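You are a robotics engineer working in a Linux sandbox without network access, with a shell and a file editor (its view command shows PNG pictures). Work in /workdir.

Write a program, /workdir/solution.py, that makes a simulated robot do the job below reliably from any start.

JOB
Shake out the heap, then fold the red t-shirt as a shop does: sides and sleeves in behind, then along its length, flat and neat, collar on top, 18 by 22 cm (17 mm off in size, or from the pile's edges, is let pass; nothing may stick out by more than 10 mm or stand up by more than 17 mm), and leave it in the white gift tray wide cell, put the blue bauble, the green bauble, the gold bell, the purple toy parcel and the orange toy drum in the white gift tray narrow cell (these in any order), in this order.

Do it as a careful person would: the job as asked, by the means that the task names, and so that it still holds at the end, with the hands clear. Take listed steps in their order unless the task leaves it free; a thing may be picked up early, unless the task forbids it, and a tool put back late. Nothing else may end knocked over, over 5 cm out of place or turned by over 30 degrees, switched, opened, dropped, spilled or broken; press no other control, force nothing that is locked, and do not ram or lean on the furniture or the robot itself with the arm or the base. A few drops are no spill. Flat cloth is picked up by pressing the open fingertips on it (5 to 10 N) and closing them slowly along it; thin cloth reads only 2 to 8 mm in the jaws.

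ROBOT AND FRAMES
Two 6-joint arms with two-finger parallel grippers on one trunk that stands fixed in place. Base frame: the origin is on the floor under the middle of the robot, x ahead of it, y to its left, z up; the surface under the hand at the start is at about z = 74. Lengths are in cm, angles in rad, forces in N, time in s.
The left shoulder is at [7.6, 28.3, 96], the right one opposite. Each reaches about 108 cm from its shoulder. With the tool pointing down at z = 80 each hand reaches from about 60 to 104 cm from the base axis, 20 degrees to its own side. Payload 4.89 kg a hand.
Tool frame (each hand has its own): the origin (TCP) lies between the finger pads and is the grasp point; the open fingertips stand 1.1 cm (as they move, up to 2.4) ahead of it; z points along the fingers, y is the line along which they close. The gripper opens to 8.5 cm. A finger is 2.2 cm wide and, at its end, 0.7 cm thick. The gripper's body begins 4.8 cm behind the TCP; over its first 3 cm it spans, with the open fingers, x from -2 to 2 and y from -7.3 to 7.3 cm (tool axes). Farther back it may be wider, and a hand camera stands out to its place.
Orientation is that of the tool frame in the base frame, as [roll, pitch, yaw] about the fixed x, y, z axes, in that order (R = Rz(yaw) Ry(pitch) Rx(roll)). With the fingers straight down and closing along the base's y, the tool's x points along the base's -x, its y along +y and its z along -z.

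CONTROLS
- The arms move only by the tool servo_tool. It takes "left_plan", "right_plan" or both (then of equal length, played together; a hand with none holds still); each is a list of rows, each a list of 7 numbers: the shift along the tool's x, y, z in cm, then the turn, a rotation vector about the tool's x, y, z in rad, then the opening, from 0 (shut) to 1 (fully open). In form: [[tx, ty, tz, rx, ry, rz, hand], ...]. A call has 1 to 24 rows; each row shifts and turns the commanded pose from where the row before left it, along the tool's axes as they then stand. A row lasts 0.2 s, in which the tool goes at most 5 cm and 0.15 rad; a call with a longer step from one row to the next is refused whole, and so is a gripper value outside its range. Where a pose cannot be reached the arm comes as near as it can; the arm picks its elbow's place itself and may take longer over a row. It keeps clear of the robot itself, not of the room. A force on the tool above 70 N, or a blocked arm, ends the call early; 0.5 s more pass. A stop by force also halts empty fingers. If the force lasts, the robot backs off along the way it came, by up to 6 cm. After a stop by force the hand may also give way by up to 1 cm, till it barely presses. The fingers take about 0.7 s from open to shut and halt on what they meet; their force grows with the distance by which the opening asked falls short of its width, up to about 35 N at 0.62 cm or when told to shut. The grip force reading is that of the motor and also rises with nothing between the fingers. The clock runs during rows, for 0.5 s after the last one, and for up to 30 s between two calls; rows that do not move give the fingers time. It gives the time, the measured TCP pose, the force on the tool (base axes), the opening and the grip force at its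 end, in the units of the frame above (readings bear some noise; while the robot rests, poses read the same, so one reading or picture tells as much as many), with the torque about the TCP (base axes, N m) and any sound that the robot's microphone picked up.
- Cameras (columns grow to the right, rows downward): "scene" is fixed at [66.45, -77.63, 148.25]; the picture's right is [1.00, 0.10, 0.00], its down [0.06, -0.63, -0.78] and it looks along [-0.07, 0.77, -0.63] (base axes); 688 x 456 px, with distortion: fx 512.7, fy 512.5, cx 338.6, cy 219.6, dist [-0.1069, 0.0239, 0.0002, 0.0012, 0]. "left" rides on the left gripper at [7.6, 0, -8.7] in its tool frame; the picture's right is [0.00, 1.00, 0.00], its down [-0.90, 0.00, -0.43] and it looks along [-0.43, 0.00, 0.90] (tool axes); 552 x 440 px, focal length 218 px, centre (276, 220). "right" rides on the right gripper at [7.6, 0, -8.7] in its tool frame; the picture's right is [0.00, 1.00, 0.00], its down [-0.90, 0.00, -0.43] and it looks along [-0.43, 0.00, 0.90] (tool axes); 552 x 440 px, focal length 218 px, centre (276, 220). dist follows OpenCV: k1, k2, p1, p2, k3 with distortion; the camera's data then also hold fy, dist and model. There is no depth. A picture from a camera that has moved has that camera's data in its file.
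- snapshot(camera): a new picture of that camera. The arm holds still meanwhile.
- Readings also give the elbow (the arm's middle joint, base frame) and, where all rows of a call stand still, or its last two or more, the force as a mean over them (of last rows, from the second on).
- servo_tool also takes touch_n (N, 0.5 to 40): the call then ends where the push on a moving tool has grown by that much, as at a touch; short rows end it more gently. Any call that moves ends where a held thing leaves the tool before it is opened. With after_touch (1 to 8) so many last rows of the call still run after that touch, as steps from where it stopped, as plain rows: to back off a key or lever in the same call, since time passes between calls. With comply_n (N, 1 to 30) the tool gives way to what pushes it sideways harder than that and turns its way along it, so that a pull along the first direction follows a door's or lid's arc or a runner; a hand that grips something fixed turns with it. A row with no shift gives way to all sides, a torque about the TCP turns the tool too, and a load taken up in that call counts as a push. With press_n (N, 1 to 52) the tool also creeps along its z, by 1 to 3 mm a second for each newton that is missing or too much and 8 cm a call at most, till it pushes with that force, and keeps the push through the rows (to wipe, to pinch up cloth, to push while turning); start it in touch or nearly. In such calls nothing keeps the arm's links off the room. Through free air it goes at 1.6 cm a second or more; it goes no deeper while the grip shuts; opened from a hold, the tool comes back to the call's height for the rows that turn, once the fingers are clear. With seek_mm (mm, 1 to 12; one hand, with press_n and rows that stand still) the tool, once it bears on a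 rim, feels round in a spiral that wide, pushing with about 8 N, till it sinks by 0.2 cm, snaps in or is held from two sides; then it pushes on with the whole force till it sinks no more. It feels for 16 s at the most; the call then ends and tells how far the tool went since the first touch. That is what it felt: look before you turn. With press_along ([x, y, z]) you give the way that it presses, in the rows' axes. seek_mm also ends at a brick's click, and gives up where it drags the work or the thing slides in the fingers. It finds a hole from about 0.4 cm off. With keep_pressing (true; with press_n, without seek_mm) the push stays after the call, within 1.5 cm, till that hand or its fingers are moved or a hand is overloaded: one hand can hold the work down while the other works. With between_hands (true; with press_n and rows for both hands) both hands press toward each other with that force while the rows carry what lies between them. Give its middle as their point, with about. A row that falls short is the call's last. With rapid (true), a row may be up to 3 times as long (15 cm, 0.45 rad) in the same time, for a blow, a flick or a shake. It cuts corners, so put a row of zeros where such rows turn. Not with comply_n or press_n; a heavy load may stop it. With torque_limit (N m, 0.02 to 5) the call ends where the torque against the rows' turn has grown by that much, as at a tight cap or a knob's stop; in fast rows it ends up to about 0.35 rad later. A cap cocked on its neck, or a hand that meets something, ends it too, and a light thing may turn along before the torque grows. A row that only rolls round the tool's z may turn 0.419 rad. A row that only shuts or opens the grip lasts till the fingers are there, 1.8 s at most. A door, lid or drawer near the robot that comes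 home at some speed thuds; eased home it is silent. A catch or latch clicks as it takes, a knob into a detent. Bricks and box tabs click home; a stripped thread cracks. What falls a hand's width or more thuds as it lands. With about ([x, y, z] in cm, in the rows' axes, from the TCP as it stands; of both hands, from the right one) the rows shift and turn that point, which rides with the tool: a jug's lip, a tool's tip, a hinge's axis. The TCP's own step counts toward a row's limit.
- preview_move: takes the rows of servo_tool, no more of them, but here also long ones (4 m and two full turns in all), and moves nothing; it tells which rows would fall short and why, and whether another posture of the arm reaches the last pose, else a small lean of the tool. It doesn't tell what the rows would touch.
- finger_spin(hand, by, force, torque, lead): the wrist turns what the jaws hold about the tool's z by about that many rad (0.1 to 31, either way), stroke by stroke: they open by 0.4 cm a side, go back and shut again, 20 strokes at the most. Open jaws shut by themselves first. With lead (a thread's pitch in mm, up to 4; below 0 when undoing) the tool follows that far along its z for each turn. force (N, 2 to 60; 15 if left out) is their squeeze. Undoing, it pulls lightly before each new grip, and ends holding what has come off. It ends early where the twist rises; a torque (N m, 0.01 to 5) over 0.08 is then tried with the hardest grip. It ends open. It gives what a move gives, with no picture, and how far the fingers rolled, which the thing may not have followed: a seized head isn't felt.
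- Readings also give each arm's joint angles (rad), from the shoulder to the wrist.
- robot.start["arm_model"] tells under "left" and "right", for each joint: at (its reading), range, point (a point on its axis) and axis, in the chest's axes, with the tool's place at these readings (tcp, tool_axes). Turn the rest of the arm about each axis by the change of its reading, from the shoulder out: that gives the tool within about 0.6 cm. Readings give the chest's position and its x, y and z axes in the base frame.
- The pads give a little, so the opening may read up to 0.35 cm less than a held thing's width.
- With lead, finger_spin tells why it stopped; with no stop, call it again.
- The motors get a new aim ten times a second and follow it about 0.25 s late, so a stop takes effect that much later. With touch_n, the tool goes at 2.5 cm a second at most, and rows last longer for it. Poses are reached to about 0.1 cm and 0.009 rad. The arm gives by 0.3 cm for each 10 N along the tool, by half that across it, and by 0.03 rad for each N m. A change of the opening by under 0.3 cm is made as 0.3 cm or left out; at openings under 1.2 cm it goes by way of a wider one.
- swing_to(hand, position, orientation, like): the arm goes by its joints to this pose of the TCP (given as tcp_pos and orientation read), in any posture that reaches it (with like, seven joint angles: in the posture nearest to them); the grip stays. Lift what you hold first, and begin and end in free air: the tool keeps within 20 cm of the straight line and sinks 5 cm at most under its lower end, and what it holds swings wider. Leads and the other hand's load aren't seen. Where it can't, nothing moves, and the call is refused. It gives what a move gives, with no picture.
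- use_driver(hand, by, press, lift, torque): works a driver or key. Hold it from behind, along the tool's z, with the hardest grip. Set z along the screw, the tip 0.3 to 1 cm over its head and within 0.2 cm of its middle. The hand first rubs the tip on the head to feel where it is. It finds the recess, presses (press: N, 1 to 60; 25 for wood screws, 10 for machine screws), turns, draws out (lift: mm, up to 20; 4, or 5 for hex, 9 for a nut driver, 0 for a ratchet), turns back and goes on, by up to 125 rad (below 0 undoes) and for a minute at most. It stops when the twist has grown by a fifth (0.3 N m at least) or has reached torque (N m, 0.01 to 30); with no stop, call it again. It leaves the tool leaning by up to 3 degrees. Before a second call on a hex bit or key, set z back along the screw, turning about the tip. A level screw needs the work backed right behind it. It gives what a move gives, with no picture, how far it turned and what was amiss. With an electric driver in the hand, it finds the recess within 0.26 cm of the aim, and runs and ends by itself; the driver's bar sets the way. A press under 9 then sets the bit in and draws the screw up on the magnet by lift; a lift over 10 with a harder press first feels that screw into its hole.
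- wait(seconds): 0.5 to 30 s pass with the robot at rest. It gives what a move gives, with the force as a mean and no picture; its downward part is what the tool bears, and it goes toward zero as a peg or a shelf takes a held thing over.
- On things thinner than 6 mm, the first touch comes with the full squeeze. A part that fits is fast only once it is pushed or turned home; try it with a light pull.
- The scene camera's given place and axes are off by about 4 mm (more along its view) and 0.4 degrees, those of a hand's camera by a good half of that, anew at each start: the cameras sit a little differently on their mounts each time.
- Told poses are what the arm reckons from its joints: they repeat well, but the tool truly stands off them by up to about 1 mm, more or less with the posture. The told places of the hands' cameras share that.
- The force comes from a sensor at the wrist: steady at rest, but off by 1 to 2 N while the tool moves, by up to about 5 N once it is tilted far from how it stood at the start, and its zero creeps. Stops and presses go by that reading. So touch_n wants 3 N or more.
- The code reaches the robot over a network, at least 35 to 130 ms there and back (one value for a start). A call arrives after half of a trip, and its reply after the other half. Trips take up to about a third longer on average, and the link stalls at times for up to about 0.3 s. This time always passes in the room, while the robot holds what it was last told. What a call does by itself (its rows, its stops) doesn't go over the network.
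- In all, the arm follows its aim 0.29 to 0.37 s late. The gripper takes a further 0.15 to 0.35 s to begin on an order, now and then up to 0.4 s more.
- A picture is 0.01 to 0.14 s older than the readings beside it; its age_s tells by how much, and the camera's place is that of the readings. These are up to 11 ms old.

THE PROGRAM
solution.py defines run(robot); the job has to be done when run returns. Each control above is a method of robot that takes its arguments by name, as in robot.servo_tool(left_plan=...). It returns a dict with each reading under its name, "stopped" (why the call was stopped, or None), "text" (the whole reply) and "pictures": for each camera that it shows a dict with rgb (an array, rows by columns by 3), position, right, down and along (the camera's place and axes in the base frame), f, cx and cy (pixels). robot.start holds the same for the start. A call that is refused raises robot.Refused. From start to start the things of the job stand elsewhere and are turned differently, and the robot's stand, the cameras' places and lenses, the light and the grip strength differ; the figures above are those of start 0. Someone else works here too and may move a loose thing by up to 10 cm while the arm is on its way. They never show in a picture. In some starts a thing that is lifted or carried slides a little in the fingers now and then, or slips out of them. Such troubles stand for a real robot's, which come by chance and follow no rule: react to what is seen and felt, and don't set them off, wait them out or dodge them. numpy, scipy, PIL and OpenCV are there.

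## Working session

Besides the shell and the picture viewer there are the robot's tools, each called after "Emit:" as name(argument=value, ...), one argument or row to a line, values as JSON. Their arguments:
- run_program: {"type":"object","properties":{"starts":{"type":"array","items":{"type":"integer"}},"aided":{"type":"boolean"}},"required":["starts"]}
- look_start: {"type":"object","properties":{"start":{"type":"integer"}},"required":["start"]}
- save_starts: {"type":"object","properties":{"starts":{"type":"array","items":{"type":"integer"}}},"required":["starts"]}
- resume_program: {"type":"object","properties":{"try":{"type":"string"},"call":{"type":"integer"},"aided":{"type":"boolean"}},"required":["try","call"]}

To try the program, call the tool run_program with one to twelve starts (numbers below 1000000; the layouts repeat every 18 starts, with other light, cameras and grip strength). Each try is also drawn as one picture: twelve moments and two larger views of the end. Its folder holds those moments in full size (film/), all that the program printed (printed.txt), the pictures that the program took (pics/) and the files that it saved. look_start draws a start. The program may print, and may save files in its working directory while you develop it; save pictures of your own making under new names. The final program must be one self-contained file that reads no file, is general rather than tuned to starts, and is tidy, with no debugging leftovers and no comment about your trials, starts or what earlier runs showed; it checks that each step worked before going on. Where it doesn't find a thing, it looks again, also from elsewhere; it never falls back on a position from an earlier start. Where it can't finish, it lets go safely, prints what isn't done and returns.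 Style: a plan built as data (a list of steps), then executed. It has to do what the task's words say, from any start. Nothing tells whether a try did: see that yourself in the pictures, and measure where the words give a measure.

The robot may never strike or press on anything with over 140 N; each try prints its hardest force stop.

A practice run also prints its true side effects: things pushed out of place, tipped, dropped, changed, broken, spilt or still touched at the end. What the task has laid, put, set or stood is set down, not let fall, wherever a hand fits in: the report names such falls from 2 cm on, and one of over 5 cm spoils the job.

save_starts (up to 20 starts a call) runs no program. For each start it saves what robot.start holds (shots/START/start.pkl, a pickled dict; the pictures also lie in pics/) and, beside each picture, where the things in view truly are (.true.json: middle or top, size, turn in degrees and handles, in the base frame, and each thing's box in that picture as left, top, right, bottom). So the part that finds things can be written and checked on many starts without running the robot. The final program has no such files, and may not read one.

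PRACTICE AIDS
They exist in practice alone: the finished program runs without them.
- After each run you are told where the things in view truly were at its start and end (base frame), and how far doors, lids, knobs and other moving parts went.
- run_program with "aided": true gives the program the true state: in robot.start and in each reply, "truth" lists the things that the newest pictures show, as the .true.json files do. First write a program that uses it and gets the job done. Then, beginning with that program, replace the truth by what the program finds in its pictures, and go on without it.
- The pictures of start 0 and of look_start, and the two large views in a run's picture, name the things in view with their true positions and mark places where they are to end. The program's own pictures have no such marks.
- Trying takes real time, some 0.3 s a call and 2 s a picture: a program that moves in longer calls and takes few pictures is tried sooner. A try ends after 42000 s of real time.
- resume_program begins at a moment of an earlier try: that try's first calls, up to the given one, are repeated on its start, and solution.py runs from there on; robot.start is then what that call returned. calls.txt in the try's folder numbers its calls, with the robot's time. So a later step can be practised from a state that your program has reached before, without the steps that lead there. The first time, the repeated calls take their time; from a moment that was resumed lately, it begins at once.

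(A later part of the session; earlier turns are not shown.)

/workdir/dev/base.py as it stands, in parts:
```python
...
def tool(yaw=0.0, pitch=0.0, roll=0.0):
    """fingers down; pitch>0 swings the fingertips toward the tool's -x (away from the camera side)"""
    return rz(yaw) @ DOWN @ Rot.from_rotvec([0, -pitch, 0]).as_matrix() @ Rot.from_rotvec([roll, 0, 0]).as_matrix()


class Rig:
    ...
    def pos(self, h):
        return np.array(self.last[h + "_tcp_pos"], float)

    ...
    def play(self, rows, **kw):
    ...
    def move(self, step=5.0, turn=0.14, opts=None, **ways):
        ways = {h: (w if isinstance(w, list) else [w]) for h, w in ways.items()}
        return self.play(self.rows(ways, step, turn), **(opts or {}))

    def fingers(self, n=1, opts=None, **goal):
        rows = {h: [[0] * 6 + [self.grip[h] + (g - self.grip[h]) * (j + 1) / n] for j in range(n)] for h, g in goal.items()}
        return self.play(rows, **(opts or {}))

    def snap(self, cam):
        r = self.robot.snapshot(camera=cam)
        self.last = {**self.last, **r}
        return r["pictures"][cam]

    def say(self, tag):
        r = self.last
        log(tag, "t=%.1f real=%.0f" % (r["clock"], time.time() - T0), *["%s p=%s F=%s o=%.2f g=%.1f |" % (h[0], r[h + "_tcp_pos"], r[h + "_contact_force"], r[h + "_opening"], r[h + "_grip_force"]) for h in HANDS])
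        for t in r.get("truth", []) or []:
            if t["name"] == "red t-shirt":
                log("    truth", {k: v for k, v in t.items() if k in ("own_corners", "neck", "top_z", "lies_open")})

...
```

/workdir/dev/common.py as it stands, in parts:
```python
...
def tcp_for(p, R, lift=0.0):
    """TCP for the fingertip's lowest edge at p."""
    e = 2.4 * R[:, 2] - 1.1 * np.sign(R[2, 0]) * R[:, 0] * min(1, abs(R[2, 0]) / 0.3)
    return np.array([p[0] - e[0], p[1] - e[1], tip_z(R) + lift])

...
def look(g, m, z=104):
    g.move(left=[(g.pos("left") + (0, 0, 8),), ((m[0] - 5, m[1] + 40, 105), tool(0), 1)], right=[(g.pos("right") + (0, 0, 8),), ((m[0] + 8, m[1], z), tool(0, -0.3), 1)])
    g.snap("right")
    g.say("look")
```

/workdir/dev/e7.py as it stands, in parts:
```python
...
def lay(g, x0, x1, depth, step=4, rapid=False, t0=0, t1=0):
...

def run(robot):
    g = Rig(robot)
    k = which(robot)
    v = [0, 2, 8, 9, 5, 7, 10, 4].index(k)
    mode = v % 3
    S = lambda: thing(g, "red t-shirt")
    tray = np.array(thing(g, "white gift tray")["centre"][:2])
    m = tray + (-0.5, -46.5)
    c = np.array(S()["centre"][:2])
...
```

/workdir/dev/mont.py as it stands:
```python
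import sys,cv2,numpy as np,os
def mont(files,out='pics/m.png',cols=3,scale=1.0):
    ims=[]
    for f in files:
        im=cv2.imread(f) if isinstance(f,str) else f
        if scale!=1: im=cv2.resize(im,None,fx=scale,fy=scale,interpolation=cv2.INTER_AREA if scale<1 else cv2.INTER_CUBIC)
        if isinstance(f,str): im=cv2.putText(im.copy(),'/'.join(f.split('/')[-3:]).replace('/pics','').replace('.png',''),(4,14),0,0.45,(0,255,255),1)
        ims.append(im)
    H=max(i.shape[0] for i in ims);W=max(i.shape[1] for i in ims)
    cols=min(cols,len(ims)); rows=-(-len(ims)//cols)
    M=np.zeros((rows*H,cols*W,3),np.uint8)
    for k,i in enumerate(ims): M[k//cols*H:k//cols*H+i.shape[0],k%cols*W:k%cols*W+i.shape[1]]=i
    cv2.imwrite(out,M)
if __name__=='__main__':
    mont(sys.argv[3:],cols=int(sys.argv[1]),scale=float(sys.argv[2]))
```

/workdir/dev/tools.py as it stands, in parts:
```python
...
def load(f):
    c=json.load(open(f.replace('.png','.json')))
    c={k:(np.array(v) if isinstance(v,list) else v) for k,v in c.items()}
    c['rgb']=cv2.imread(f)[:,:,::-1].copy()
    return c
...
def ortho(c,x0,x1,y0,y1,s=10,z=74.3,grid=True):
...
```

Emit:
run_program(
  starts=[0,2,8,9,5,7,10,4],
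  aided=true,
)

```text
start 0: the program ran to its end; ended at 73 s after 34 calls; force stops 0; side effects: none; picture: runs/008_start0/film.png
truly, at the start (base frame, cm): white gift tray wide cell top [56.0, 23.6, 74.4], turned -90.0 degrees; red t-shirt middle [50.0, -19.2, 77.6], its own corners (two of the hem, then the upper outer ends) [[43.8, -19.6, 74.1], [49.0, -19.1, 74.1], [53.7, -28.8, 74.1], [45.5, -12.3, 74.1]], the middle of its top edge [56.6, -20.7, 75.0], 18% lying open; blue bauble middle [37.0, 11.4, 76.5], turned -86.0 degrees; white gift tray narrow cell top [56.0, 8.6, 74.4], turned -90.0 degrees; green bauble middle [37.4, 5.4, 76.5], turned -86.0 degrees; gold bell middle [36.7, 17.4, 75.9], turned -86.0 degrees; purple toy parcel middle [36.3, 23.4, 75.8], turned -80.0 degrees; orange toy drum middle [35.9, 29.4, 75.7], turned -86.0 degrees; white gift tray middle [56.0, 20.5, 76.0], turned -90.0 degrees; trimmings card middle [36.7, 17.4, 74.4], turned -86.0 degrees; checked tea towel middle [89.7, 12.1, 76.9], its own corners [[81.0, 22.6, 76.1], [88.7, 21.5, 74.1], [95.7, 1.6, 74.2], [83.9, 17.1, 80.3]], 16% lying open
truly, at the end (base frame, cm): white gift tray wide cell top [56.0, 23.6, 74.4], turned -90.0 degrees; red t-shirt middle [49.0, -38.4, 75.7], its own corners (two of the hem, then the upper outer ends) [[68.1, -32.5, 74.7], [59.0, -46.8, 74.9], [38.8, -47.4, 74.8], [64.3, -32.3, 74.8]], the middle of its top edge [41.3, -36.2, 74.8], 36% lying open; blue bauble middle [37.0, 11.4, 76.5], turned -86.0 degrees; white gift tray narrow cell top [56.0, 8.6, 74.4], turned -90.0 degrees; green bauble middle [37.4, 5.4, 76.5], turned -86.0 degrees; gold bell middle [36.7, 17.4, 75.9], turned -86.0 degrees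; purple toy parcel middle [36.3, 23.4, 75.8], turned -80.0 degrees; orange toy drum middle [35.9, 29.4, 75.7], turned -86.0 degrees; white gift tray middle [56.0, 20.5, 76.0], turned -90.0 degrees; trimmings card middle [36.7, 17.4, 74.4], turned -86.0 degrees; shirt carton middle [86.9, -27.2, 76.5], turned -101.0 degrees

start 2: the program ran to its end; ended at 84 s after 36 calls; force stops 0; side effects: none; picture: runs/008_start2/film.png
truly, at the start (base frame, cm): white gift tray wide cell top [56.0, 23.6, 74.4], turned -90.0 degrees; red t-shirt middle [50.0, -19.2, 77.6], its own corners (two of the hem, then the upper outer ends) [[43.8, -19.6, 74.1], [49.0, -19.1, 74.1], [53.7, -28.8, 74.1], [45.5, -12.3, 74.1]], the middle of its top edge [56.6, -20.7, 75.0], 18% lying open; blue bauble middle [37.3, 15.1, 76.5], turned -88.0 degrees; white gift tray narrow cell top [56.0, 8.6, 74.4], turned -90.0 degrees; green bauble middle [37.5, 9.1, 76.5], turned -88.0 degrees; gold bell middle [37.2, 21.1, 75.9], turned -88.0 degrees; purple toy parcel middle [37.0, 27.1, 75.8], turned -82.0 degrees; orange toy drum middle [36.8, 33.1, 75.7], turned -88.0 degrees; white gift tray middle [56.0, 20.5, 76.0], turned -90.0 degrees; trimmings card middle [37.2, 21.1, 74.4], turned -88.0 degrees
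truly, at the end (base frame, cm): white gift tray wide cell top [56.0, 23.6, 74.4], turned -90.0 degrees; red t-shirt middle [49.7, -12.3, 76.1], its own corners (two of the hem, then the upper outer ends) [[59.3, -9.6, 74.2], [45.1, -8.3, 74.1], [45.1, -17.2, 74.3], [66.3, -13.9, 74.3]], the middle of its top edge [54.1, -15.9, 78.4], 27% lying open; blue bauble middle [37.3, 15.1, 76.5], turned -88.0 degrees; white gift tray narrow cell top [56.0, 8.6, 74.4], turned -90.0 degrees; green bauble middle [37.5, 9.1, 76.5], turned -88.0 degrees; gold bell middle [37.2, 21.1, 75.9], turned -88.0 degrees; purple toy parcel middle [37.0, 27.1, 75.8], turned -82.0 degrees; orange toy drum middle [36.8, 33.1, 75.7], turned -88.0 degrees; white gift tray middle [56.0, 20.5, 76.0], turned -90.0 degrees; trimmings card middle [37.2, 21.1, 74.4], turned -88.0 degrees; shirt carton middle [87.1, -27.9, 76.5], turned -84.0 degrees

start 8: the program ran to its end; ended at 82 s after 35 calls; force stops 1, the hardest at 85 N; side effects: none; picture: runs/008_start8/film.png
truly, at the start (base frame, cm): white gift tray wide cell top [56.0, 23.6, 74.4], turned -90.0 degrees; red t-shirt middle [50.0, -19.2, 77.6], its own corners (two of the hem, then the upper outer ends) [[43.8, -19.6, 74.1], [49.0, -19.1, 74.1], [53.7, -28.8, 74.1], [45.5, -12.3, 74.1]], the middle of its top edge [56.6, -20.7, 75.0], 18% lying open; blue bauble middle [36.0, 20.1, 76.5], turned -85.0 degrees; white gift tray narrow cell top [56.0, 8.6, 74.4], turned -90.0 degrees; green bauble middle [36.5, 14.1, 76.5], turned -85.0 degrees; gold bell middle [35.5, 26.1, 75.9], turned -85.0 degrees; purple toy parcel middle [34.9, 32.0, 75.8], turned -79.0 degrees; orange toy drum middle [34.4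, 38.0, 75.7], turned -85.0 degrees; white gift tray middle [56.0, 20.5, 76.0], turned -90.0 degrees
truly, at the end (base frame, cm): white gift tray wide cell top [56.0, 23.6, 74.4], turned -90.0 degrees; red t-shirt middle [56.6, -13.3, 75.9], its own corners (two of the hem, then the upper outer ends) [[58.4, -12.6, 74.2], [61.4, -11.7, 75.1], [33.4, -9.2, 75.4], [62.9, -20.4, 74.4]], the middle of its top edge [52.7, -18.4, 74.2], 32% lying open; blue bauble middle [36.0, 20.1, 76.5], turned -85.0 degrees; white gift tray narrow cell top [56.0, 8.6, 74.4], turned -90.0 degrees; green bauble middle [36.5, 14.1, 76.5], turned -85.0 degrees; gold bell middle [35.5, 26.1, 75.9], turned -85.0 degrees; purple toy parcel middle [34.9, 32.0, 75.8], turned -79.0 degrees; orange toy drum middle [34.4, 38.0, 75.7], turned -85.0 degrees; white gift tray middle [56.0, 20.5, 76.0], turned -90.0 degrees; shirt carton middle [84.4, -30.9, 76.5], turned -62.0 degrees; trimmings card middle [35.5, 26.1, 74.4], turned -85.0 degrees

start 9: the program ran to its end; ended at 83 s after 36 calls; force stops 0; side effects: none; picture: runs/008_start9/film.png
truly, at the start (base frame, cm): white gift tray wide cell top [56.0, 23.6, 74.4], turned -90.0 degrees; red t-shirt middle [49.0, -20.8, 77.6], its own corners (two of the hem, then the upper outer ends) [[55.2, -20.4, 74.1], [49.9, -20.9, 74.1], [45.3, -11.2, 74.1], [53.5, -27.7, 74.1]], the middle of its top edge [42.4, -19.3, 75.0], 18% lying open; blue bauble middle [37.2, 13.6, 76.5], turned -88.0 degrees; white gift tray narrow cell top [56.0, 8.6, 74.4], turned -90.0 degrees; green bauble middle [37.4, 7.6, 76.5], turned -88.0 degrees; gold bell middle [37.0, 19.5, 75.9], turned -88.0 degrees; purple toy parcel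 middle [36.8, 25.5, 75.8], turned -82.0 degrees; orange toy drum middle [36.5, 31.5, 75.7], turned -88.0 degrees; white gift tray middle [56.0, 20.5, 76.0], turned -90.0 degrees; trimmings card middle [37.0, 19.5, 74.4], turned -88.0 degrees; checked tea towel middle [89.7, 12.1, 76.9], its own corners [[81.0, 22.6, 76.1], [88.7, 21.6, 74.1], [95.7, 1.6, 74.2], [83.9, 17.2, 80.3]], 16% lying open
truly, at the end (base frame, cm): white gift tray wide cell top [56.0, 23.6, 74.4], turned -90.0 degrees; red t-shirt middle [45.6, -25.2, 74.8], its own corners (two of the hem, then the upper outer ends) [[67.6, -10.3, 75.3], [66.7, -41.5, 74.2], [39.9, -40.8, 74.1], [42.7, -11.5, 75.1]], the middle of its top edge [32.4, -24.7, 74.2], 77% lying open; blue bauble middle [37.2, 13.6, 76.5], turned -88.0 degrees; white gift tray narrow cell top [56.0, 8.6, 74.4], turned -90.0 degrees; green bauble middle [37.4, 7.6, 76.5], turned -88.0 degrees; gold bell middle [37.0, 19.5, 75.9], turned -88.0 degrees; purple toy parcel middle [36.8, 25.5, 75.8], turned -82.0 degrees; orange toy drum middle [36.5, 31.5, 75.7], turned -88.0 degrees; white gift tray middle [56.0, 20.5, 76.0], turned -90.0 degrees; trimmings card middle [37.0, 19.5, 74.4], turned -88.0 degrees; shirt carton middle [87.9, -35.5, 76.5], turned -88.0 degrees

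start 5: the program ran to its end; ended at 89 s after 34 calls; force stops 0; side effects: none; picture: runs/008_start5/film.png
truly, at the start (base frame, cm): white gift tray wide cell top [51.0, 23.6, 74.4], turned -90.0 degrees; red t-shirt middle [44.0, -20.9, 77.6], its own corners (two of the hem, then the upper outer ends) [[50.2, -20.4, 74.1], [44.9, -20.9, 74.1], [40.3, -11.2, 74.1], [48.4, -27.7, 74.1]], the middle of its top edge [37.4, -19.4, 75.0], 18% lying open; blue bauble middle [31.0, 13.6, 76.5], turned -84.0 degrees; white gift tray narrow cell top [51.0, 8.6, 74.4], turned -90.0 degrees; green bauble middle [31.6, 7.6, 76.5], turned -84.0 degrees; gold bell middle [30.4, 19.6, 75.9], turned -84.0 degrees; purple toy parcel middle [29.8, 25.5, 75.8], turned -78.0 degrees; orange toy drum middle [29.3, 31.5, 75.7], turned -84.0 degrees; white gift tray middle [51.0, 20.5, 76.0], turned -90.0 degrees; trimmings card middle [30.4, 19.6, 74.4], turned -84.0 degrees; checked tea towel middle [84.7, 12.1, 76.9], its own corners [[76.0, 22.6, 76.1], [83.7, 21.5, 74.1], [90.7, 1.6, 74.2], [78.9, 17.1, 80.3]], 16% lying open
truly, at the end (base frame, cm): white gift tray wide cell top [51.0, 23.6, 74.4], turned -90.0 degrees; red t-shirt middle [44.4, -24.5, 74.6], its own corners (two of the hem, then the upper outer ends) [[67.2, -10.9, 74.2], [66.7, -39.7, 74.2], [36.7, -43.1, 74.8], [36.4, -10.5, 74.1]], the middle of its top edge [25.0, -23.7, 74.3], 88% lying open; blue bauble middle [31.0, 13.6, 76.5], turned -84.0 degrees; white gift tray narrow cell top [51.0, 8.6, 74.4], turned -90.0 degrees; green bauble middle [31.6, 7.6, 76.5], turned -84.0 degrees; gold bell middle [30.4, 19.6, 75.9], turned -84.0 degrees; purple toy parcel middle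 [29.8, 25.5, 75.8], turned -78.0 degrees; orange toy drum middle [29.3, 31.5, 75.7], turned -84.0 degrees; white gift tray middle [51.0, 20.5, 76.0], turned -90.0 degrees; trimmings card middle [30.4, 19.6, 74.4], turned -84.0 degrees; shirt carton middle [80.2, -36.5, 76.5], turned -96.0 degrees

start 7: the program ran to its end; ended at 78 s after 36 calls; force stops 0; side effects: none; picture: runs/008_start7/film.png
truly, at the start (base frame, cm): white gift tray wide cell top [51.0, 23.6, 74.4], turned -90.0 degrees; red t-shirt middle [44.0, -20.9, 77.6], its own corners (two of the hem, then the upper outer ends) [[50.2, -20.4, 74.1], [44.9, -20.9, 74.1], [40.3, -11.2, 74.1], [48.4, -27.7, 74.1]], the middle of its top edge [37.4, -19.4, 75.0], 18% lying open; blue bauble middle [31.0, 9.7, 76.5], turned -93.0 degrees; white gift tray narrow cell top [51.0, 8.6, 74.4], turned -90.0 degrees; green bauble middle [30.7, 3.7, 76.5], turned -93.0 degrees; gold bell middle [31.4, 15.7, 75.9], turned -93.0 degrees; purple toy parcel middle [31.7, 21.7, 75.8], turned -87.0 degrees; orange toy drum middle [32.0, 27.7, 75.7], turned -93.0 degrees; white gift tray middle [51.0, 20.5, 76.0], turned -90.0 degrees; trimmings card middle [31.4, 15.7, 74.4], turned -93.0 degrees; shirt carton middle [80.4, -27.6, 76.5], turned -81.0 degrees; checked tea towel middle [84.7, 12.1, 76.9], its own corners [[76.0, 22.6, 76.1], [83.7, 21.5, 74.1], [90.7, 1.6, 74.2], [78.9, 17.1, 80.3]], 16% lying open
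truly, at the end (base frame, cm): white gift tray wide cell top [51.0, 23.6, 74.4], turned -90.0 degrees; red t-shirt middle [44.7, -25.6, 74.6], its own corners (two of the hem, then the upper outer ends) [[67.1, -11.1, 74.2], [66.6, -41.2, 74.4], [37.0, -41.9, 75.0], [37.3, -10.4, 74.1]], the middle of its top edge [25.0, -25.5, 74.5], 89% lying open; blue bauble middle [31.0, 9.7, 76.5], turned -93.0 degrees; white gift tray narrow cell top [51.0, 8.6, 74.4], turned -90.0 degrees; green bauble middle [30.7, 3.7, 76.5], turned -93.0 degrees; gold bell middle [31.4, 15.7, 75.9], turned -93.0 degrees; purple toy parcel middle [31.7, 21.7, 75.8], turned -87.0 degrees; orange toy drum middle [32.0, 27.7, 75.7], turned -93.0 degrees; white gift tray middle [51.0, 20.5, 76.0], turned -90.0 degrees; trimmings card middle [31.4, 15.7, 74.4], turned -93.0 degrees; shirt carton middle [80.4, -27.6, 76.5], turned -81.0 degrees

start 10: the program ran to its end; ended at 67 s after 36 calls; force stops 0; side effects: none; picture: runs/008_start10/film.png
truly, at the start (base frame, cm): white gift tray wide cell top [56.0, 28.6, 74.4], turned -90.0 degrees; red t-shirt middle [50.0, -14.2, 77.6], its own corners (two of the hem, then the upper outer ends) [[43.8, -14.6, 74.1], [49.1, -14.1, 74.1], [53.7, -23.8, 74.1], [45.5, -7.3, 74.1]], the middle of its top edge [56.6, -15.7, 75.0], 18% lying open; blue bauble middle [35.8, 16.5, 76.5], turned -93.0 degrees; white gift tray narrow cell top [56.0, 13.6, 74.4], turned -90.0 degrees; green bauble middle [35.5, 10.5, 76.5], turned -93.0 degrees; gold bell middle [36.1, 22.5, 75.9], turned -93.0 degrees; purple toy parcel middle [36.4, 28.5, 75.8], turned -87.0 degrees; orange toy drum middle [36.7, 34.4, 75.7], turned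 -93.0 degrees; white gift tray middle [56.0, 25.5, 76.0], turned -90.0 degrees; trimmings card middle [36.1, 22.5, 74.4], turned -93.0 degrees
truly, at the end (base frame, cm): white gift tray wide cell top [56.0, 28.6, 74.4], turned -90.0 degrees; red t-shirt middle [55.2, -23.4, 75.7], its own corners (two of the hem, then the upper outer ends) [[71.8, -14.3, 74.2], [46.3, -8.1, 74.2], [41.7, -34.7, 74.5], [60.7, -28.9, 74.1]], the middle of its top edge [54.0, -32.4, 74.6], 42% lying open; blue bauble middle [35.8, 16.5, 76.5], turned -93.0 degrees; white gift tray narrow cell top [56.0, 13.6, 74.4], turned -90.0 degrees; green bauble middle [35.5, 10.5, 76.5], turned -93.0 degrees; gold bell middle [36.1, 22.5, 75.9], turned -93.0 degrees; purple toy parcel middle [36.4, 28.5, 75.8], turned -87.0 degrees; orange toy drum middle [36.7, 34.4, 75.7], turned -93.0 degrees; white gift tray middle [56.0, 25.5, 76.0], turned -90.0 degrees; trimmings card middle [36.1, 22.5, 74.4], turned -93.0 degrees; shirt carton middle [87.6, -30.3, 76.5], turned -84.0 degrees

start 4: the program ran to its end; ended at 82 s after 36 calls; force stops 0; side effects: none; picture: runs/008_start4/film.png
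truly, at the start (base frame, cm): white gift tray wide cell top [56.0, 18.6, 74.4], turned -90.0 degrees; red t-shirt middle [49.0, -25.9, 77.6], its own corners (two of the hem, then the upper outer ends) [[55.2, -25.4, 74.1], [49.9, -25.9, 74.1], [45.3, -16.2, 74.1], [53.4, -32.7, 74.1]], the middle of its top edge [42.4, -24.4, 75.0], 18% lying open; blue bauble middle [36.9, 12.3, 76.5], turned -89.0 degrees; white gift tray narrow cell top [56.0, 3.6, 74.4], turned -90.0 degrees; green bauble middle [37.1, 6.3, 76.5], turned -89.0 degrees; gold bell middle [36.8, 18.3, 75.9], turned -89.0 degrees; purple toy parcel middle [36.7, 24.3, 75.8], turned -83.0 degrees; orange toy drum middle [36.6, 30.3, 75.7], turned -89.0 degrees; white gift tray middle [56.0, 15.5, 76.0], turned -90.0 degrees; trimmings card middle [36.8, 18.3, 74.4], turned -89.0 degrees
truly, at the end (base frame, cm): white gift tray wide cell top [56.0, 18.6, 74.4], turned -90.0 degrees; red t-shirt middle [60.8, -21.0, 77.3], its own corners (two of the hem, then the upper outer ends) [[62.2, -16.1, 74.2], [60.4, -26.8, 74.2], [58.3, -24.6, 74.8], [61.0, -11.3, 76.4]], the middle of its top edge [55.1, -21.9, 75.9], 17% lying open; blue bauble middle [36.9, 12.3, 76.5], turned -89.0 degrees; white gift tray narrow cell top [56.0, 3.6, 74.4], turned -90.0 degrees; green bauble middle [37.1, 6.3, 76.5], turned -89.0 degrees; gold bell middle [36.8, 18.3, 75.9], turned -89.0 degrees; purple toy parcel middle [36.7, 24.3, 75.8], turned -83.0 degrees; orange toy drum middle [36.6, 30.3, 75.7], turned -89.0 degrees
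```

```bash
cd /workdir; for s in 0 2 8 9 5 7 10 4; do echo == $s; grep -A0 -E "^(touch|shut)" runs/008_start$s/log.txt | sed -E 's/p=\[[^]]*, ([0-9.]*)\]/z=\1/g; s/F=\[[^]]*, (-?[0-9.]*)\]/F=\1/g' | grep shut; tail -2 runs/008_start$s/log.txt | head -1 | cut -c1-30; done; cd dev; python3 -c "
from tools import *
M={0:(55.5,-26),2:(55.5,-26),8:(55.5,-26),9:(55.5,-26),5:(50.5,-26),7:(50.5,-26),10:(55.5,-21),4:(55.5,-31)}
ims=[]
for k in range(3):
  for s,m in M.items():
    f=sorted(glob.glob(f'../runs/008_start{s}/pics/*right.png'))[1:]
    ims.append(ortho(load(f[k]),m[0]-27,m[0]+23,m[1]-27,m[1]+27,4.7,grid=False) if k<len(f) else np.zeros((9,9,3),np.uint8))
mont(ims,out='../pics/m.png',cols=8)"
```

```text
== 0
shut0 t=5.8 real=51 l z=97.63 F=0.0 o=8.51 g=0.0 | r z=76.73 F=4.4 o=0.32 g=34.7 |
shut0 t=18.2 real=237 l z=77.29 F=5.6 o=0.19 g=32.1 | r z=81.96 F=-0.8 o=0.32 g=35.1 |
shut0 t=39.2 real=511 l z=76.94 F=5.9 o=0.56 g=22.0 | r z=76.79 F=7.7 o=0.29 g=34.8 |
shut0 t=59.6 real=730 l z=76.47 F=6.0 o=0.00 g=28.0 | r z=76.73 F=7.5 o=0.45 g=34.2 |
look t=72.7 real=834 l p=[50.4
== 2
shut1 t=11.2 real=142 l z=101.87 F=-0.1 o=8.53 g=0.1 | r z=76.74 F=5.5 o=0.48 g=4.5 |
shut1 t=25.2 real=391 l z=77.4 F=5.5 o=0.20 g=26.6 | r z=81.91 F=2.0 o=0.28 g=31.9 |
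shut1 t=49.7 real=683 l z=77.06 F=0.2 o=0.15 g=32.1 | r z=77.17 F=2.0 o=0.20 g=31.8 |
shut1 t=70.9 real=843 l z=77.02 F=6.0 o=0.41 g=32.3 | r z=76.46 F=1.1 o=0.00 g=23.0 |
look t=84.1 real=959 l p=[50.4
== 8
shut2 t=6.0 real=55 l z=105.01 F=-0.2 o=8.53 g=0.1 | r z=76.75 F=5.3 o=0.32 g=28.4 |
shut2 t=23.6 real=375 l z=77.63 F=8.5 o=0.35 g=3.7 | r z=82.01 F=0.0 o=0.29 g=28.6 |
shut2 t=43.6 real=522 l z=88.51 F=1.3 o=0.00 g=23.6 | r z=88.37 F=0.6 o=0.00 g=20.6 |
shut2 t=69.0 real=647 l z=76.74 F=5.6 o=0.55 g=5.5 | r z=76.43 F=0.7 o=0.00 g=23.6 |
look t=81.6 real=757 l p=[50.5
== 9
shut0 t=6.0 real=52 l z=98.51 F=0.1 o=8.52 g=0.0 | r z=76.73 F=5.2 o=0.33 g=30.5 |
shut0 t=23.1 real=335 l z=76.76 F=6.6 o=0.40 g=8.3 | r z=82.05 F=0.8 o=0.33 g=31.0 |
shut0 t=47.1 real=630 l z=76.66 F=6.4 o=0.72 g=4.0 | r z=76.66 F=4.9 o=0.23 g=30.6 |
shut0 t=69.3 real=827 l z=76.67 F=6.3 o=0.40 g=8.7 | r z=76.81 F=5.8 o=0.44 g=30.8 |
look t=82.4 real=951 l p=[50.7
== 5
shut1 t=11.2 real=133 l z=107.03 F=0.2 o=8.53 g=0.0 | r z=76.74 F=6.0 o=0.67 g=2.4 |
shut1 t=30.3 real=450 l z=76.87 F=5.1 o=0.55 g=5.2 | r z=82.02 F=-0.3 o=0.32 g=23.3 |
shut1 t=56.8 real=747 l z=76.71 F=4.1 o=0.35 g=24.0 | r z=76.67 F=5.5 o=0.67 g=3.9 |
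shut1 t=77.3 real=833 l z=80.57 F=0.4 o=0.00 g=19.6 | r z=83.98 F=-0.1 o=0.00 g=19.3 |
look t=88.9 real=849 l p=[45.5
== 7
shut2 t=6.3 real=54 l z=99.08 F=-0.1 o=8.51 g=0.0 | r z=76.72 F=5.7 o=0.37 g=21.9 |
shut2 t=20.6 real=241 l z=76.68 F=3.8 o=0.32 g=22.0 | r z=81.96 F=-0.1 o=0.32 g=21.7 |
shut2 t=41.7 real=494 l z=76.68 F=4.2 o=0.39 g=21.6 | r z=76.61 F=4.7 o=0.32 g=22.1 |
shut2 t=64.5 real=651 l z=80.44 F=0.5 o=0.00 g=16.1 | r z=84.21 F=-0.1 o=0.00 g=18.0 |
look t=78.0 real=670 l p=[45.6
== 10
shut0 t=5.7 real=50 l z=107.68 F=0.3 o=8.50 g=0.1 | r z=76.73 F=4.8 o=0.31 g=38.1 |
shut0 t=18.1 real=265 l z=77.11 F=5.2 o=0.20 g=37.7 | r z=82.09 F=-0.4 o=0.27 g=37.2 |
shut0 t=36.7 real=503 l z=76.62 F=7.0 o=0.20 g=37.0 | r z=76.9 F=5.4 o=0.16 g=31.2 |
shut0 t=60.0 real=658 l z=83.81 F=0.4 o=0.00 g=31.0 | r z=82.48 F=-0.5 o=0.00 g=29.9 |
look t=67.2 real=664 l p=[50.3
== 4
shut1 t=11.1 real=135 l z=107.55 F=0.3 o=8.53 g=0.1 | r z=76.72 F=7.0 o=0.78 g=2.4 |
shut1 t=25.4 real=352 l z=76.8 F=4.4 o=0.53 g=14.3 | r z=81.81 F=0.4 o=0.31 g=18.2 |
shut1 t=51.3 real=692 l z=76.69 F=4.1 o=0.37 g=20.6 | r z=76.63 F=5.3 o=0.28 g=5.6 |
shut1 t=74.4 real=859 l z=76.73 F=4.5 o=0.37 g=20.5 | r z=76.67 F=3.7 o=0.59 g=2.5 |
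look t=81.7 real=911 l p=[59.6
```

View /workdir/pics/m.png

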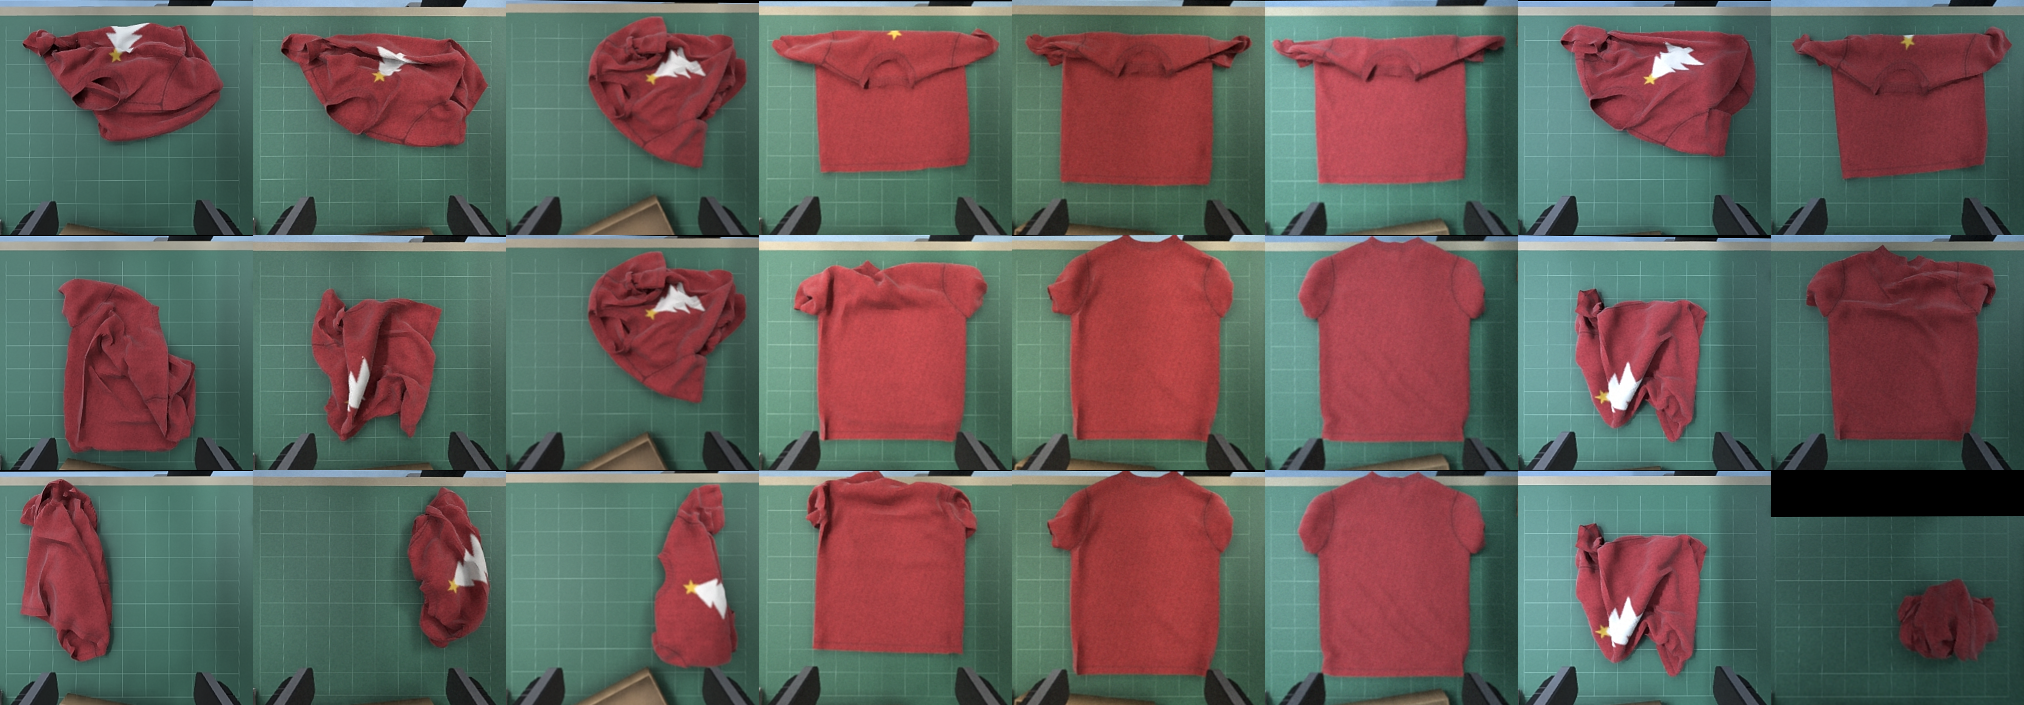

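```bash
cd /workdir/dev; python3 -c "
from tools import *
ims=[]
for s,ks in [(9,[1,3]),(7,[2]),(5,[2]),(4,[2])]:
    f=sorted(glob.glob(f'../runs/008_start{s}/pics/*scene.png'))
    for k in ks:
        im=cv2.imread(f[k]); r=(im[...,2].astype(int)-im[...,1]>35)&(im[...,2]>1.6*im[...,1])
        n,l,st,c=cv2.connectedComponentsWithStats(r.astype(np.uint8)); i=1+st[1:,4].argmax(); cx,cy=c[i].astype(int)
        im=cv2.copyMakeBorder(im,200,200,200,200,0)[cy+60:cy+340,cx+90:cx+310]
        ims.append(cv2.resize(im,None,fx=1.7,fy=1.7,interpolation=cv2.INTER_CUBIC))
mont(ims,out='../pics/m.png',cols=5)"
```

```text
(no output)
```

View /workdir/pics/m.png

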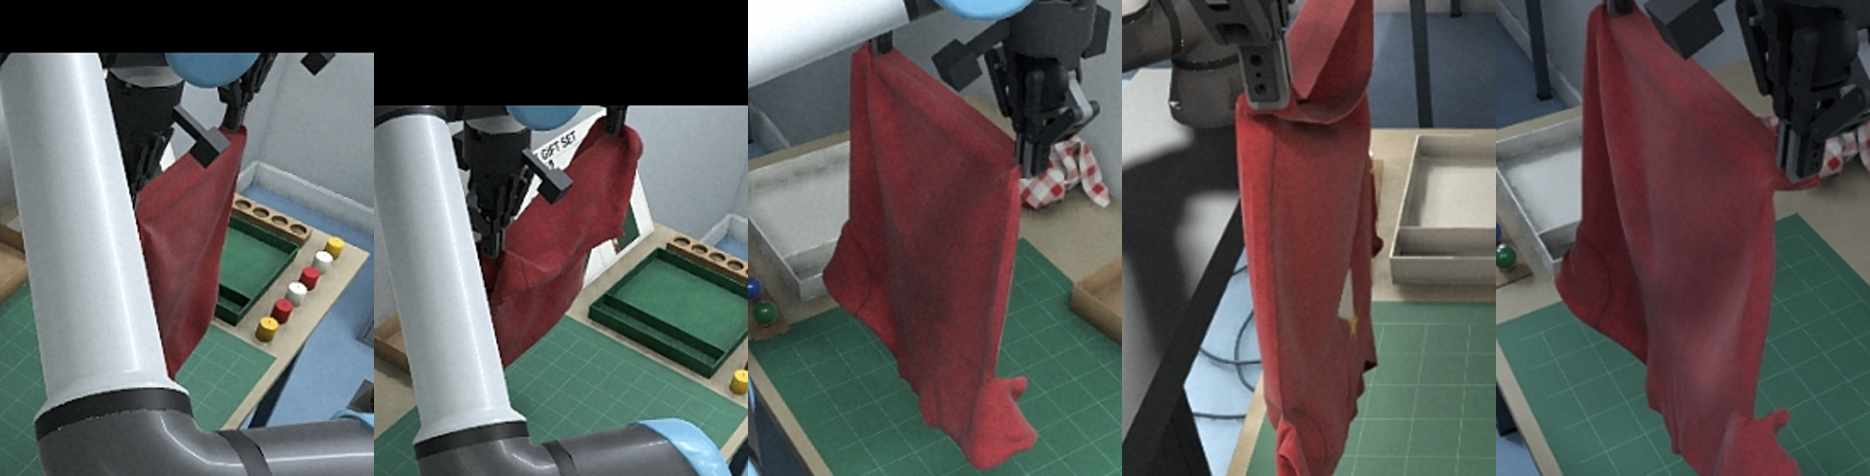

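```bash
cd /workdir; cat runs/006_start0/calls.txt | tail -12 | tr '\n' ';'; python3 - <<'EOF'
s=open('dev/e7.py').read()
open('dev/common.py','a').write("\n"+s[:s.index('def run(robot)')])
EOF
cat > dev/e8.py <<'EOF'
def run(robot):
    g = Rig(robot)
    m = np.array([55.5, -26])
    lay(g, m[0] + 15, m[0] - 19, 40, t0=0.6)
    look(g, m)
    g.move(right=((60, -15, 88), tool(0, -0.3)))
    g.snap("right")
    g.move(right=((60, -40, 88), tool(0, -0.3)))
    g.snap("right")
EOF
cat dev/base.py dev/common.py dev/e8.py > solution.py
```

```text
21 40.8 s servo_tool;22 42.2 s servo_tool;23 49.3 s servo_tool;24 49.4 s snapshot;25 49.4 s snapshot;26 52.3 s servo_tool;27 52.6 s snapshot;28 52.6 s snapshot;29 56.9 s servo_tool;30 58.4 s servo_tool;31 62.3 s servo_tool;32 62.3 s snapshot;
```

Emit:
resume_program(
  try="006_start0",
  call=28,
  aided=true,
)

```text
start 0: the program ran to its end; ended at 67 s after 8 calls; force stops 0; side effects: none; picture: runs/009_start0/film.png
truly, at the start (base frame, cm): white gift tray wide cell top [56.0, 23.6, 74.4], turned -90.0 degrees; red t-shirt middle [50.0, -19.2, 77.6], its own corners (two of the hem, then the upper outer ends) [[43.8, -19.6, 74.1], [49.0, -19.1, 74.1], [53.7, -28.8, 74.1], [45.5, -12.3, 74.1]], the middle of its top edge [56.6, -20.7, 75.0], 18% lying open; blue bauble middle [37.0, 11.4, 76.5], turned -86.0 degrees; white gift tray narrow cell top [56.0, 8.6, 74.4], turned -90.0 degrees; green bauble middle [37.4, 5.4, 76.5], turned -86.0 degrees; gold bell middle [36.7, 17.4, 75.9], turned -86.0 degrees; purple toy parcel middle [36.3, 23.4, 75.8], turned -80.0 degrees; orange toy drum middle [35.9, 29.4, 75.7], turned -86.0 degrees; white gift tray middle [56.0, 20.5, 76.0],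 turned -90.0 degrees; trimmings card middle [36.7, 17.4, 74.4], turned -86.0 degrees; checked tea towel middle [89.7, 12.1, 76.9], its own corners [[81.0, 22.6, 76.1], [88.7, 21.5, 74.1], [95.7, 1.6, 74.2], [83.9, 17.1, 80.3]], 16% lying open
truly, at the end (base frame, cm): white gift tray wide cell top [56.0, 23.6, 74.4], turned -90.0 degrees; red t-shirt middle [53.9, -26.8, 74.6], its own corners (two of the hem, then the upper outer ends) [[38.7, -12.8, 75.6], [37.8, -42.8, 74.6], [64.3, -48.8, 74.6], [62.9, -9.2, 74.4]], the middle of its top edge [72.7, -26.1, 74.2], 80% lying open; blue bauble middle [37.0, 11.4, 76.5], turned -86.0 degrees; white gift tray narrow cell top [56.0, 8.6, 74.4], turned -90.0 degrees; green bauble middle [37.4, 5.4, 76.5], turned -86.0 degrees; gold bell middle [36.7, 17.4, 75.9], turned -86.0 degrees; purple toy parcel middle [36.3, 23.4, 75.8], turned -80.0 degrees; orange toy drum middle [35.9, 29.4, 75.7], turned -86.0 degrees; white gift tray middle [56.0, 20.5, 76.0], turned -90.0 degrees; shirt carton middle [86.9, -27.2, 76.5], turned -101.0 degrees; short yellow candle middle [36.0, -59.5, 75.8], turned -90.0 degrees; trimmings card middle [36.7, 17.4, 74.4], turned -86.0 degrees; green gift tray middle [55.5, -72.0, 75.6], turned -90.0 degrees; short red candle middle [36.0, -66.0, 75.8], turned -90.0 degrees; candle set leaflet middle [84.8, -74.0, 87.3], turned -90.0 degrees; short white candle middle [36.0, -72.5, 75.8], turned -90.0 degrees
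```

```bash
cd /workdir; d=$(ls -d runs/009*); echo $d; cat $d/log.txt; python3 dev/mont.py 3 1.15 $(ls $d/pics/*.png | tail -3)
```

```text
runs/009_start0
down t=57.8 real=144 l p=[36.65, -14.13, 77.3] F=[1.5, -1.6, 1.0] o=0.40 g=8.0 | r p=[36.55, -41.35, 77.27] F=[0.6, 0.7, 0.9] o=0.35 g=11.7 |
    truth {'top_z': 77.2, 'own_corners': [[38.8, -13.8, 74.7], [37.6, -42.9, 74.4], [64.3, -48.8, 74.6], [62.9, -9.2, 74.4]], 'lies_open': 0.79, 'neck': [72.7, -26.1, 74.2]}
look t=62.8 real=172 l p=[50.63, 13.99, 105.05] F=[0.3, -0.5, -0.5] o=8.48 g=0.1 | r p=[63.52, -26.14, 104.03] F=[0.3, 0.2, -1.2] o=8.51 g=0.1 |
    truth {'top_z': 77.2, 'own_corners': [[38.7, -12.8, 75.6], [37.8, -42.8, 74.6], [64.3, -48.8, 74.6], [62.9, -9.2, 74.4]], 'lies_open': 0.8, 'neck': [72.7, -26.1, 74.2]}
```

View /workdir/pics/m.png

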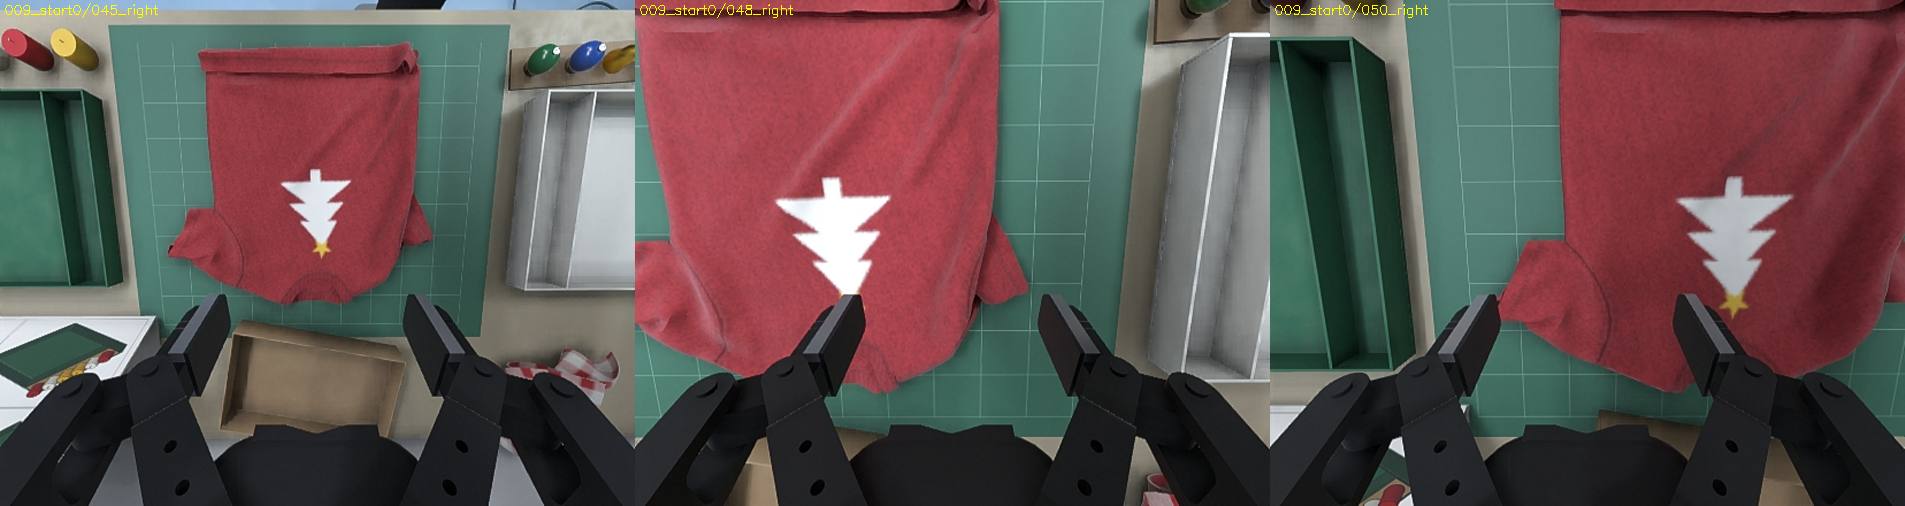

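```bash
cd /workdir; cat >> dev/common.py <<'EOF'

def grab(g, spots, width=2.5, above=6):
    g.move(**{h: [(tcp_for(p, R, above), R, width / 8.5), (tcp_for(p, R, 0.9),)] for h, (p, R) in spots.items()})
    g.move(**{h: (tcp_for(p, R, -0.6),) for h, (p, R) in spots.items()}, step=0.5, opts=dict(touch_n=4))
    g.say("touch")
    g.play({h: [[0] * 6 + [0]] for h in spots}, press_n=6)
    g.say("shut")

def flip(g, spots, ends, height, turn=None, n=8, drop=1.0):
    ways = {}
    for h, (p, R) in spots.items():
        p, e = np.array(p, float), np.array(ends[h], float)
        ways[h] = []
        for a in np.linspace(0, np.pi, n + 1)[1:]:
            Ra = R if turn is None else Rot.from_rotvec(np.array(turn) * a / np.pi).as_matrix() @ R
            ways[h].append((tcp_for(p + (e - p) * (1 - np.cos(a)) / 2, Ra, height[h] * np.sin(a) + drop * a / np.pi), Ra))
    g.move(step=3, **ways)
    g.say("over")

def closeup(g, x, y, z=90):
    g.move(left=[(g.pos("left") + (0, 0, 7),), ((55, 12, 100), tool(0))], right=[(g.pos("right") + (0, 0, 7),), ((x + 6, y, z), tool(0, -0.3), 1)])
    g.snap("right")
    g.say("look")
EOF
cat > dev/e9.py <<'EOF'
def run(robot):
    g = Rig(robot)
    spots = {"left": ((73.9, -13.3), tool(0)), "right": ((72.3, -41.8), tool(np.pi / 4))}
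    grab(g, spots)
    g.snap("left"); g.snap("right")
    flip(g, spots, {h: np.array(p) - (16, 0) for h, (p, R) in spots.items()}, dict(left=5, right=5), drop=1.5)
    g.snap("left"); g.snap("right")
    g.fingers(left=0.6, right=0.6)
    closeup(g, 62, -27, 95)
EOF
cat dev/base.py dev/common.py dev/e9.py > solution.py
```

```text
(no output)
```

Emit:
resume_program(
  try="006_start0",
  call=32,
  aided=true,
)

```text
start 0: the program ran to its end; ended at 76 s after 11 calls; force stops 0; side effects: none; picture: runs/010_start0/film.png
truly, at the start (base frame, cm): white gift tray wide cell top [56.0, 23.6, 74.4], turned -90.0 degrees; red t-shirt middle [50.0, -19.2, 77.6], its own corners (two of the hem, then the upper outer ends) [[43.8, -19.6, 74.1], [49.0, -19.1, 74.1], [53.7, -28.8, 74.1], [45.5, -12.3, 74.1]], the middle of its top edge [56.6, -20.7, 75.0], 18% lying open; blue bauble middle [37.0, 11.4, 76.5], turned -86.0 degrees; white gift tray narrow cell top [56.0, 8.6, 74.4], turned -90.0 degrees; green bauble middle [37.4, 5.4, 76.5], turned -86.0 degrees; gold bell middle [36.7, 17.4, 75.9], turned -86.0 degrees; purple toy parcel middle [36.3, 23.4, 75.8], turned -80.0 degrees; orange toy drum middle [35.9, 29.4, 75.7], turned -86.0 degrees; white gift tray middle [56.0, 20.5, 76.0], turned -90.0 degrees; trimmings card middle [36.7, 17.4, 74.4], turned -86.0 degrees; checked tea towel middle [89.7, 12.1, 76.9], its own corners [[81.0, 22.6, 76.1], [88.7, 21.5, 74.1], [95.7, 1.6, 74.2], [83.9, 17.1, 80.3]], 16% lying open
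truly, at the end (base frame, cm): red t-shirt middle [50.1, -27.1, 74.7], its own corners (two of the hem, then the upper outer ends) [[58.6, -11.3, 75.3], [59.2, -40.9, 75.7], [46.7, -45.9, 74.8], [44.5, -11.6, 74.1]], the middle of its top edge [33.4, -27.9, 74.3], 65% lying open; blue bauble middle [37.0, 11.4, 76.5], turned -86.0 degrees; white gift tray narrow cell top [56.0, 8.6, 74.4], turned -90.0 degrees; green bauble middle [37.4, 5.4, 76.5], turned -86.0 degrees; gold bell middle [36.7, 17.4, 75.9], turned -86.0 degrees; white gift tray middle [56.0, 20.5, 76.0], turned -90.0 degrees; shirt carton middle [86.9, -27.2, 76.5], turned -101.0 degrees; trimmings card middle [36.7, 17.4, 74.4], turned -86.0 degrees; checked tea towel middle [89.7, 12.1, 76.9], its own corners [[81.0, 22.6, 76.1], [88.7, 21.5, 74.1], [95.7, 1.6, 74.2], [83.9, 17.1, 80.3]], 16% lying open
```

```bash
cd /workdir; d=$(ls -d runs/010*); echo $d; cat $d/log.txt | cut -c1-170; cd dev; python3 -c "
from tools import *
f=sorted(glob.glob('../$d/pics/*.png'))[-5:]
ims=[cv2.imread(k)[120:340,140:410] for k in f[:4]]
a=np.vstack([np.hstack(ims[:2]),np.hstack(ims[2:])])
mont([a,ortho(load(f[4]),48,76,-47,-7,16,z=75)],out='../pics/m.png')"
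```

```text
runs/010_start0
stopped: stopped in row 4 (left hand): the force on the tool changed by as much as was asked; the c
touch t=66.8 real=22 l p=[74.02, -13.28, 76.73] F=[1.0, -0.2, 1.7] o=2.56 g=0.2 | r p=[72.31, -41.8, 76.6] F=[-0.3, 0.0, 1.3] o=2.48 g=0.2 |
    truth {'top_z': 78.0, 'own_corners': [[74.2, -11.4, 74.1], [75.7, -41.2, 74.3], [46.2, -45.6, 74.8], [44.1, -11.3, 74.1]], 'lies_open': 0.89, 'neck': [33.1, -27.6, 74
shut t=68.9 real=54 l p=[74.05, -13.36, 76.72] F=[0.2, -2.4, 6.2] o=0.29 g=35.3 | r p=[72.29, -41.76, 76.59] F=[-1.1, 0.1, 5.6] o=0.24 g=35.1 |
    truth {'top_z': 78.0, 'own_corners': [[74.2, -12.7, 74.1], [74.8, -41.2, 74.4], [46.7, -45.9, 74.8], [44.5, -11.6, 74.1]], 'lies_open': 0.9, 'neck': [33.5, -27.9, 74.
over t=71.8 real=97 l p=[57.87, -13.24, 77.67] F=[0.5, -1.6, 0.0] o=0.29 g=34.9 | r p=[56.26, -41.84, 77.59] F=[0.2, 0.5, 0.7] o=0.24 g=34.6 |
    truth {'top_z': 78.0, 'own_corners': [[58.1, -12.4, 74.8], [58.7, -41.4, 75.6], [46.7, -45.9, 74.8], [44.5, -11.6, 74.1]], 'lies_open': 0.64, 'neck': [33.4, -27.9, 74
look t=76.3 real=132 l p=[55.01, 12.09, 99.98] F=[0.6, -0.7, -0.6] o=5.09 g=0.0 | r p=[67.95, -26.85, 94.89] F=[0.0, -0.1, -0.8] o=8.51 g=0.1 |
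    truth {'top_z': 78.0, 'own_corners': [[58.6, -11.3, 75.3], [59.2, -40.9, 75.7], [46.7, -45.9, 74.8], [44.5, -11.6, 74.1]], 'lies_open': 0.65, 'neck': [33.4, -27.9, 74
```

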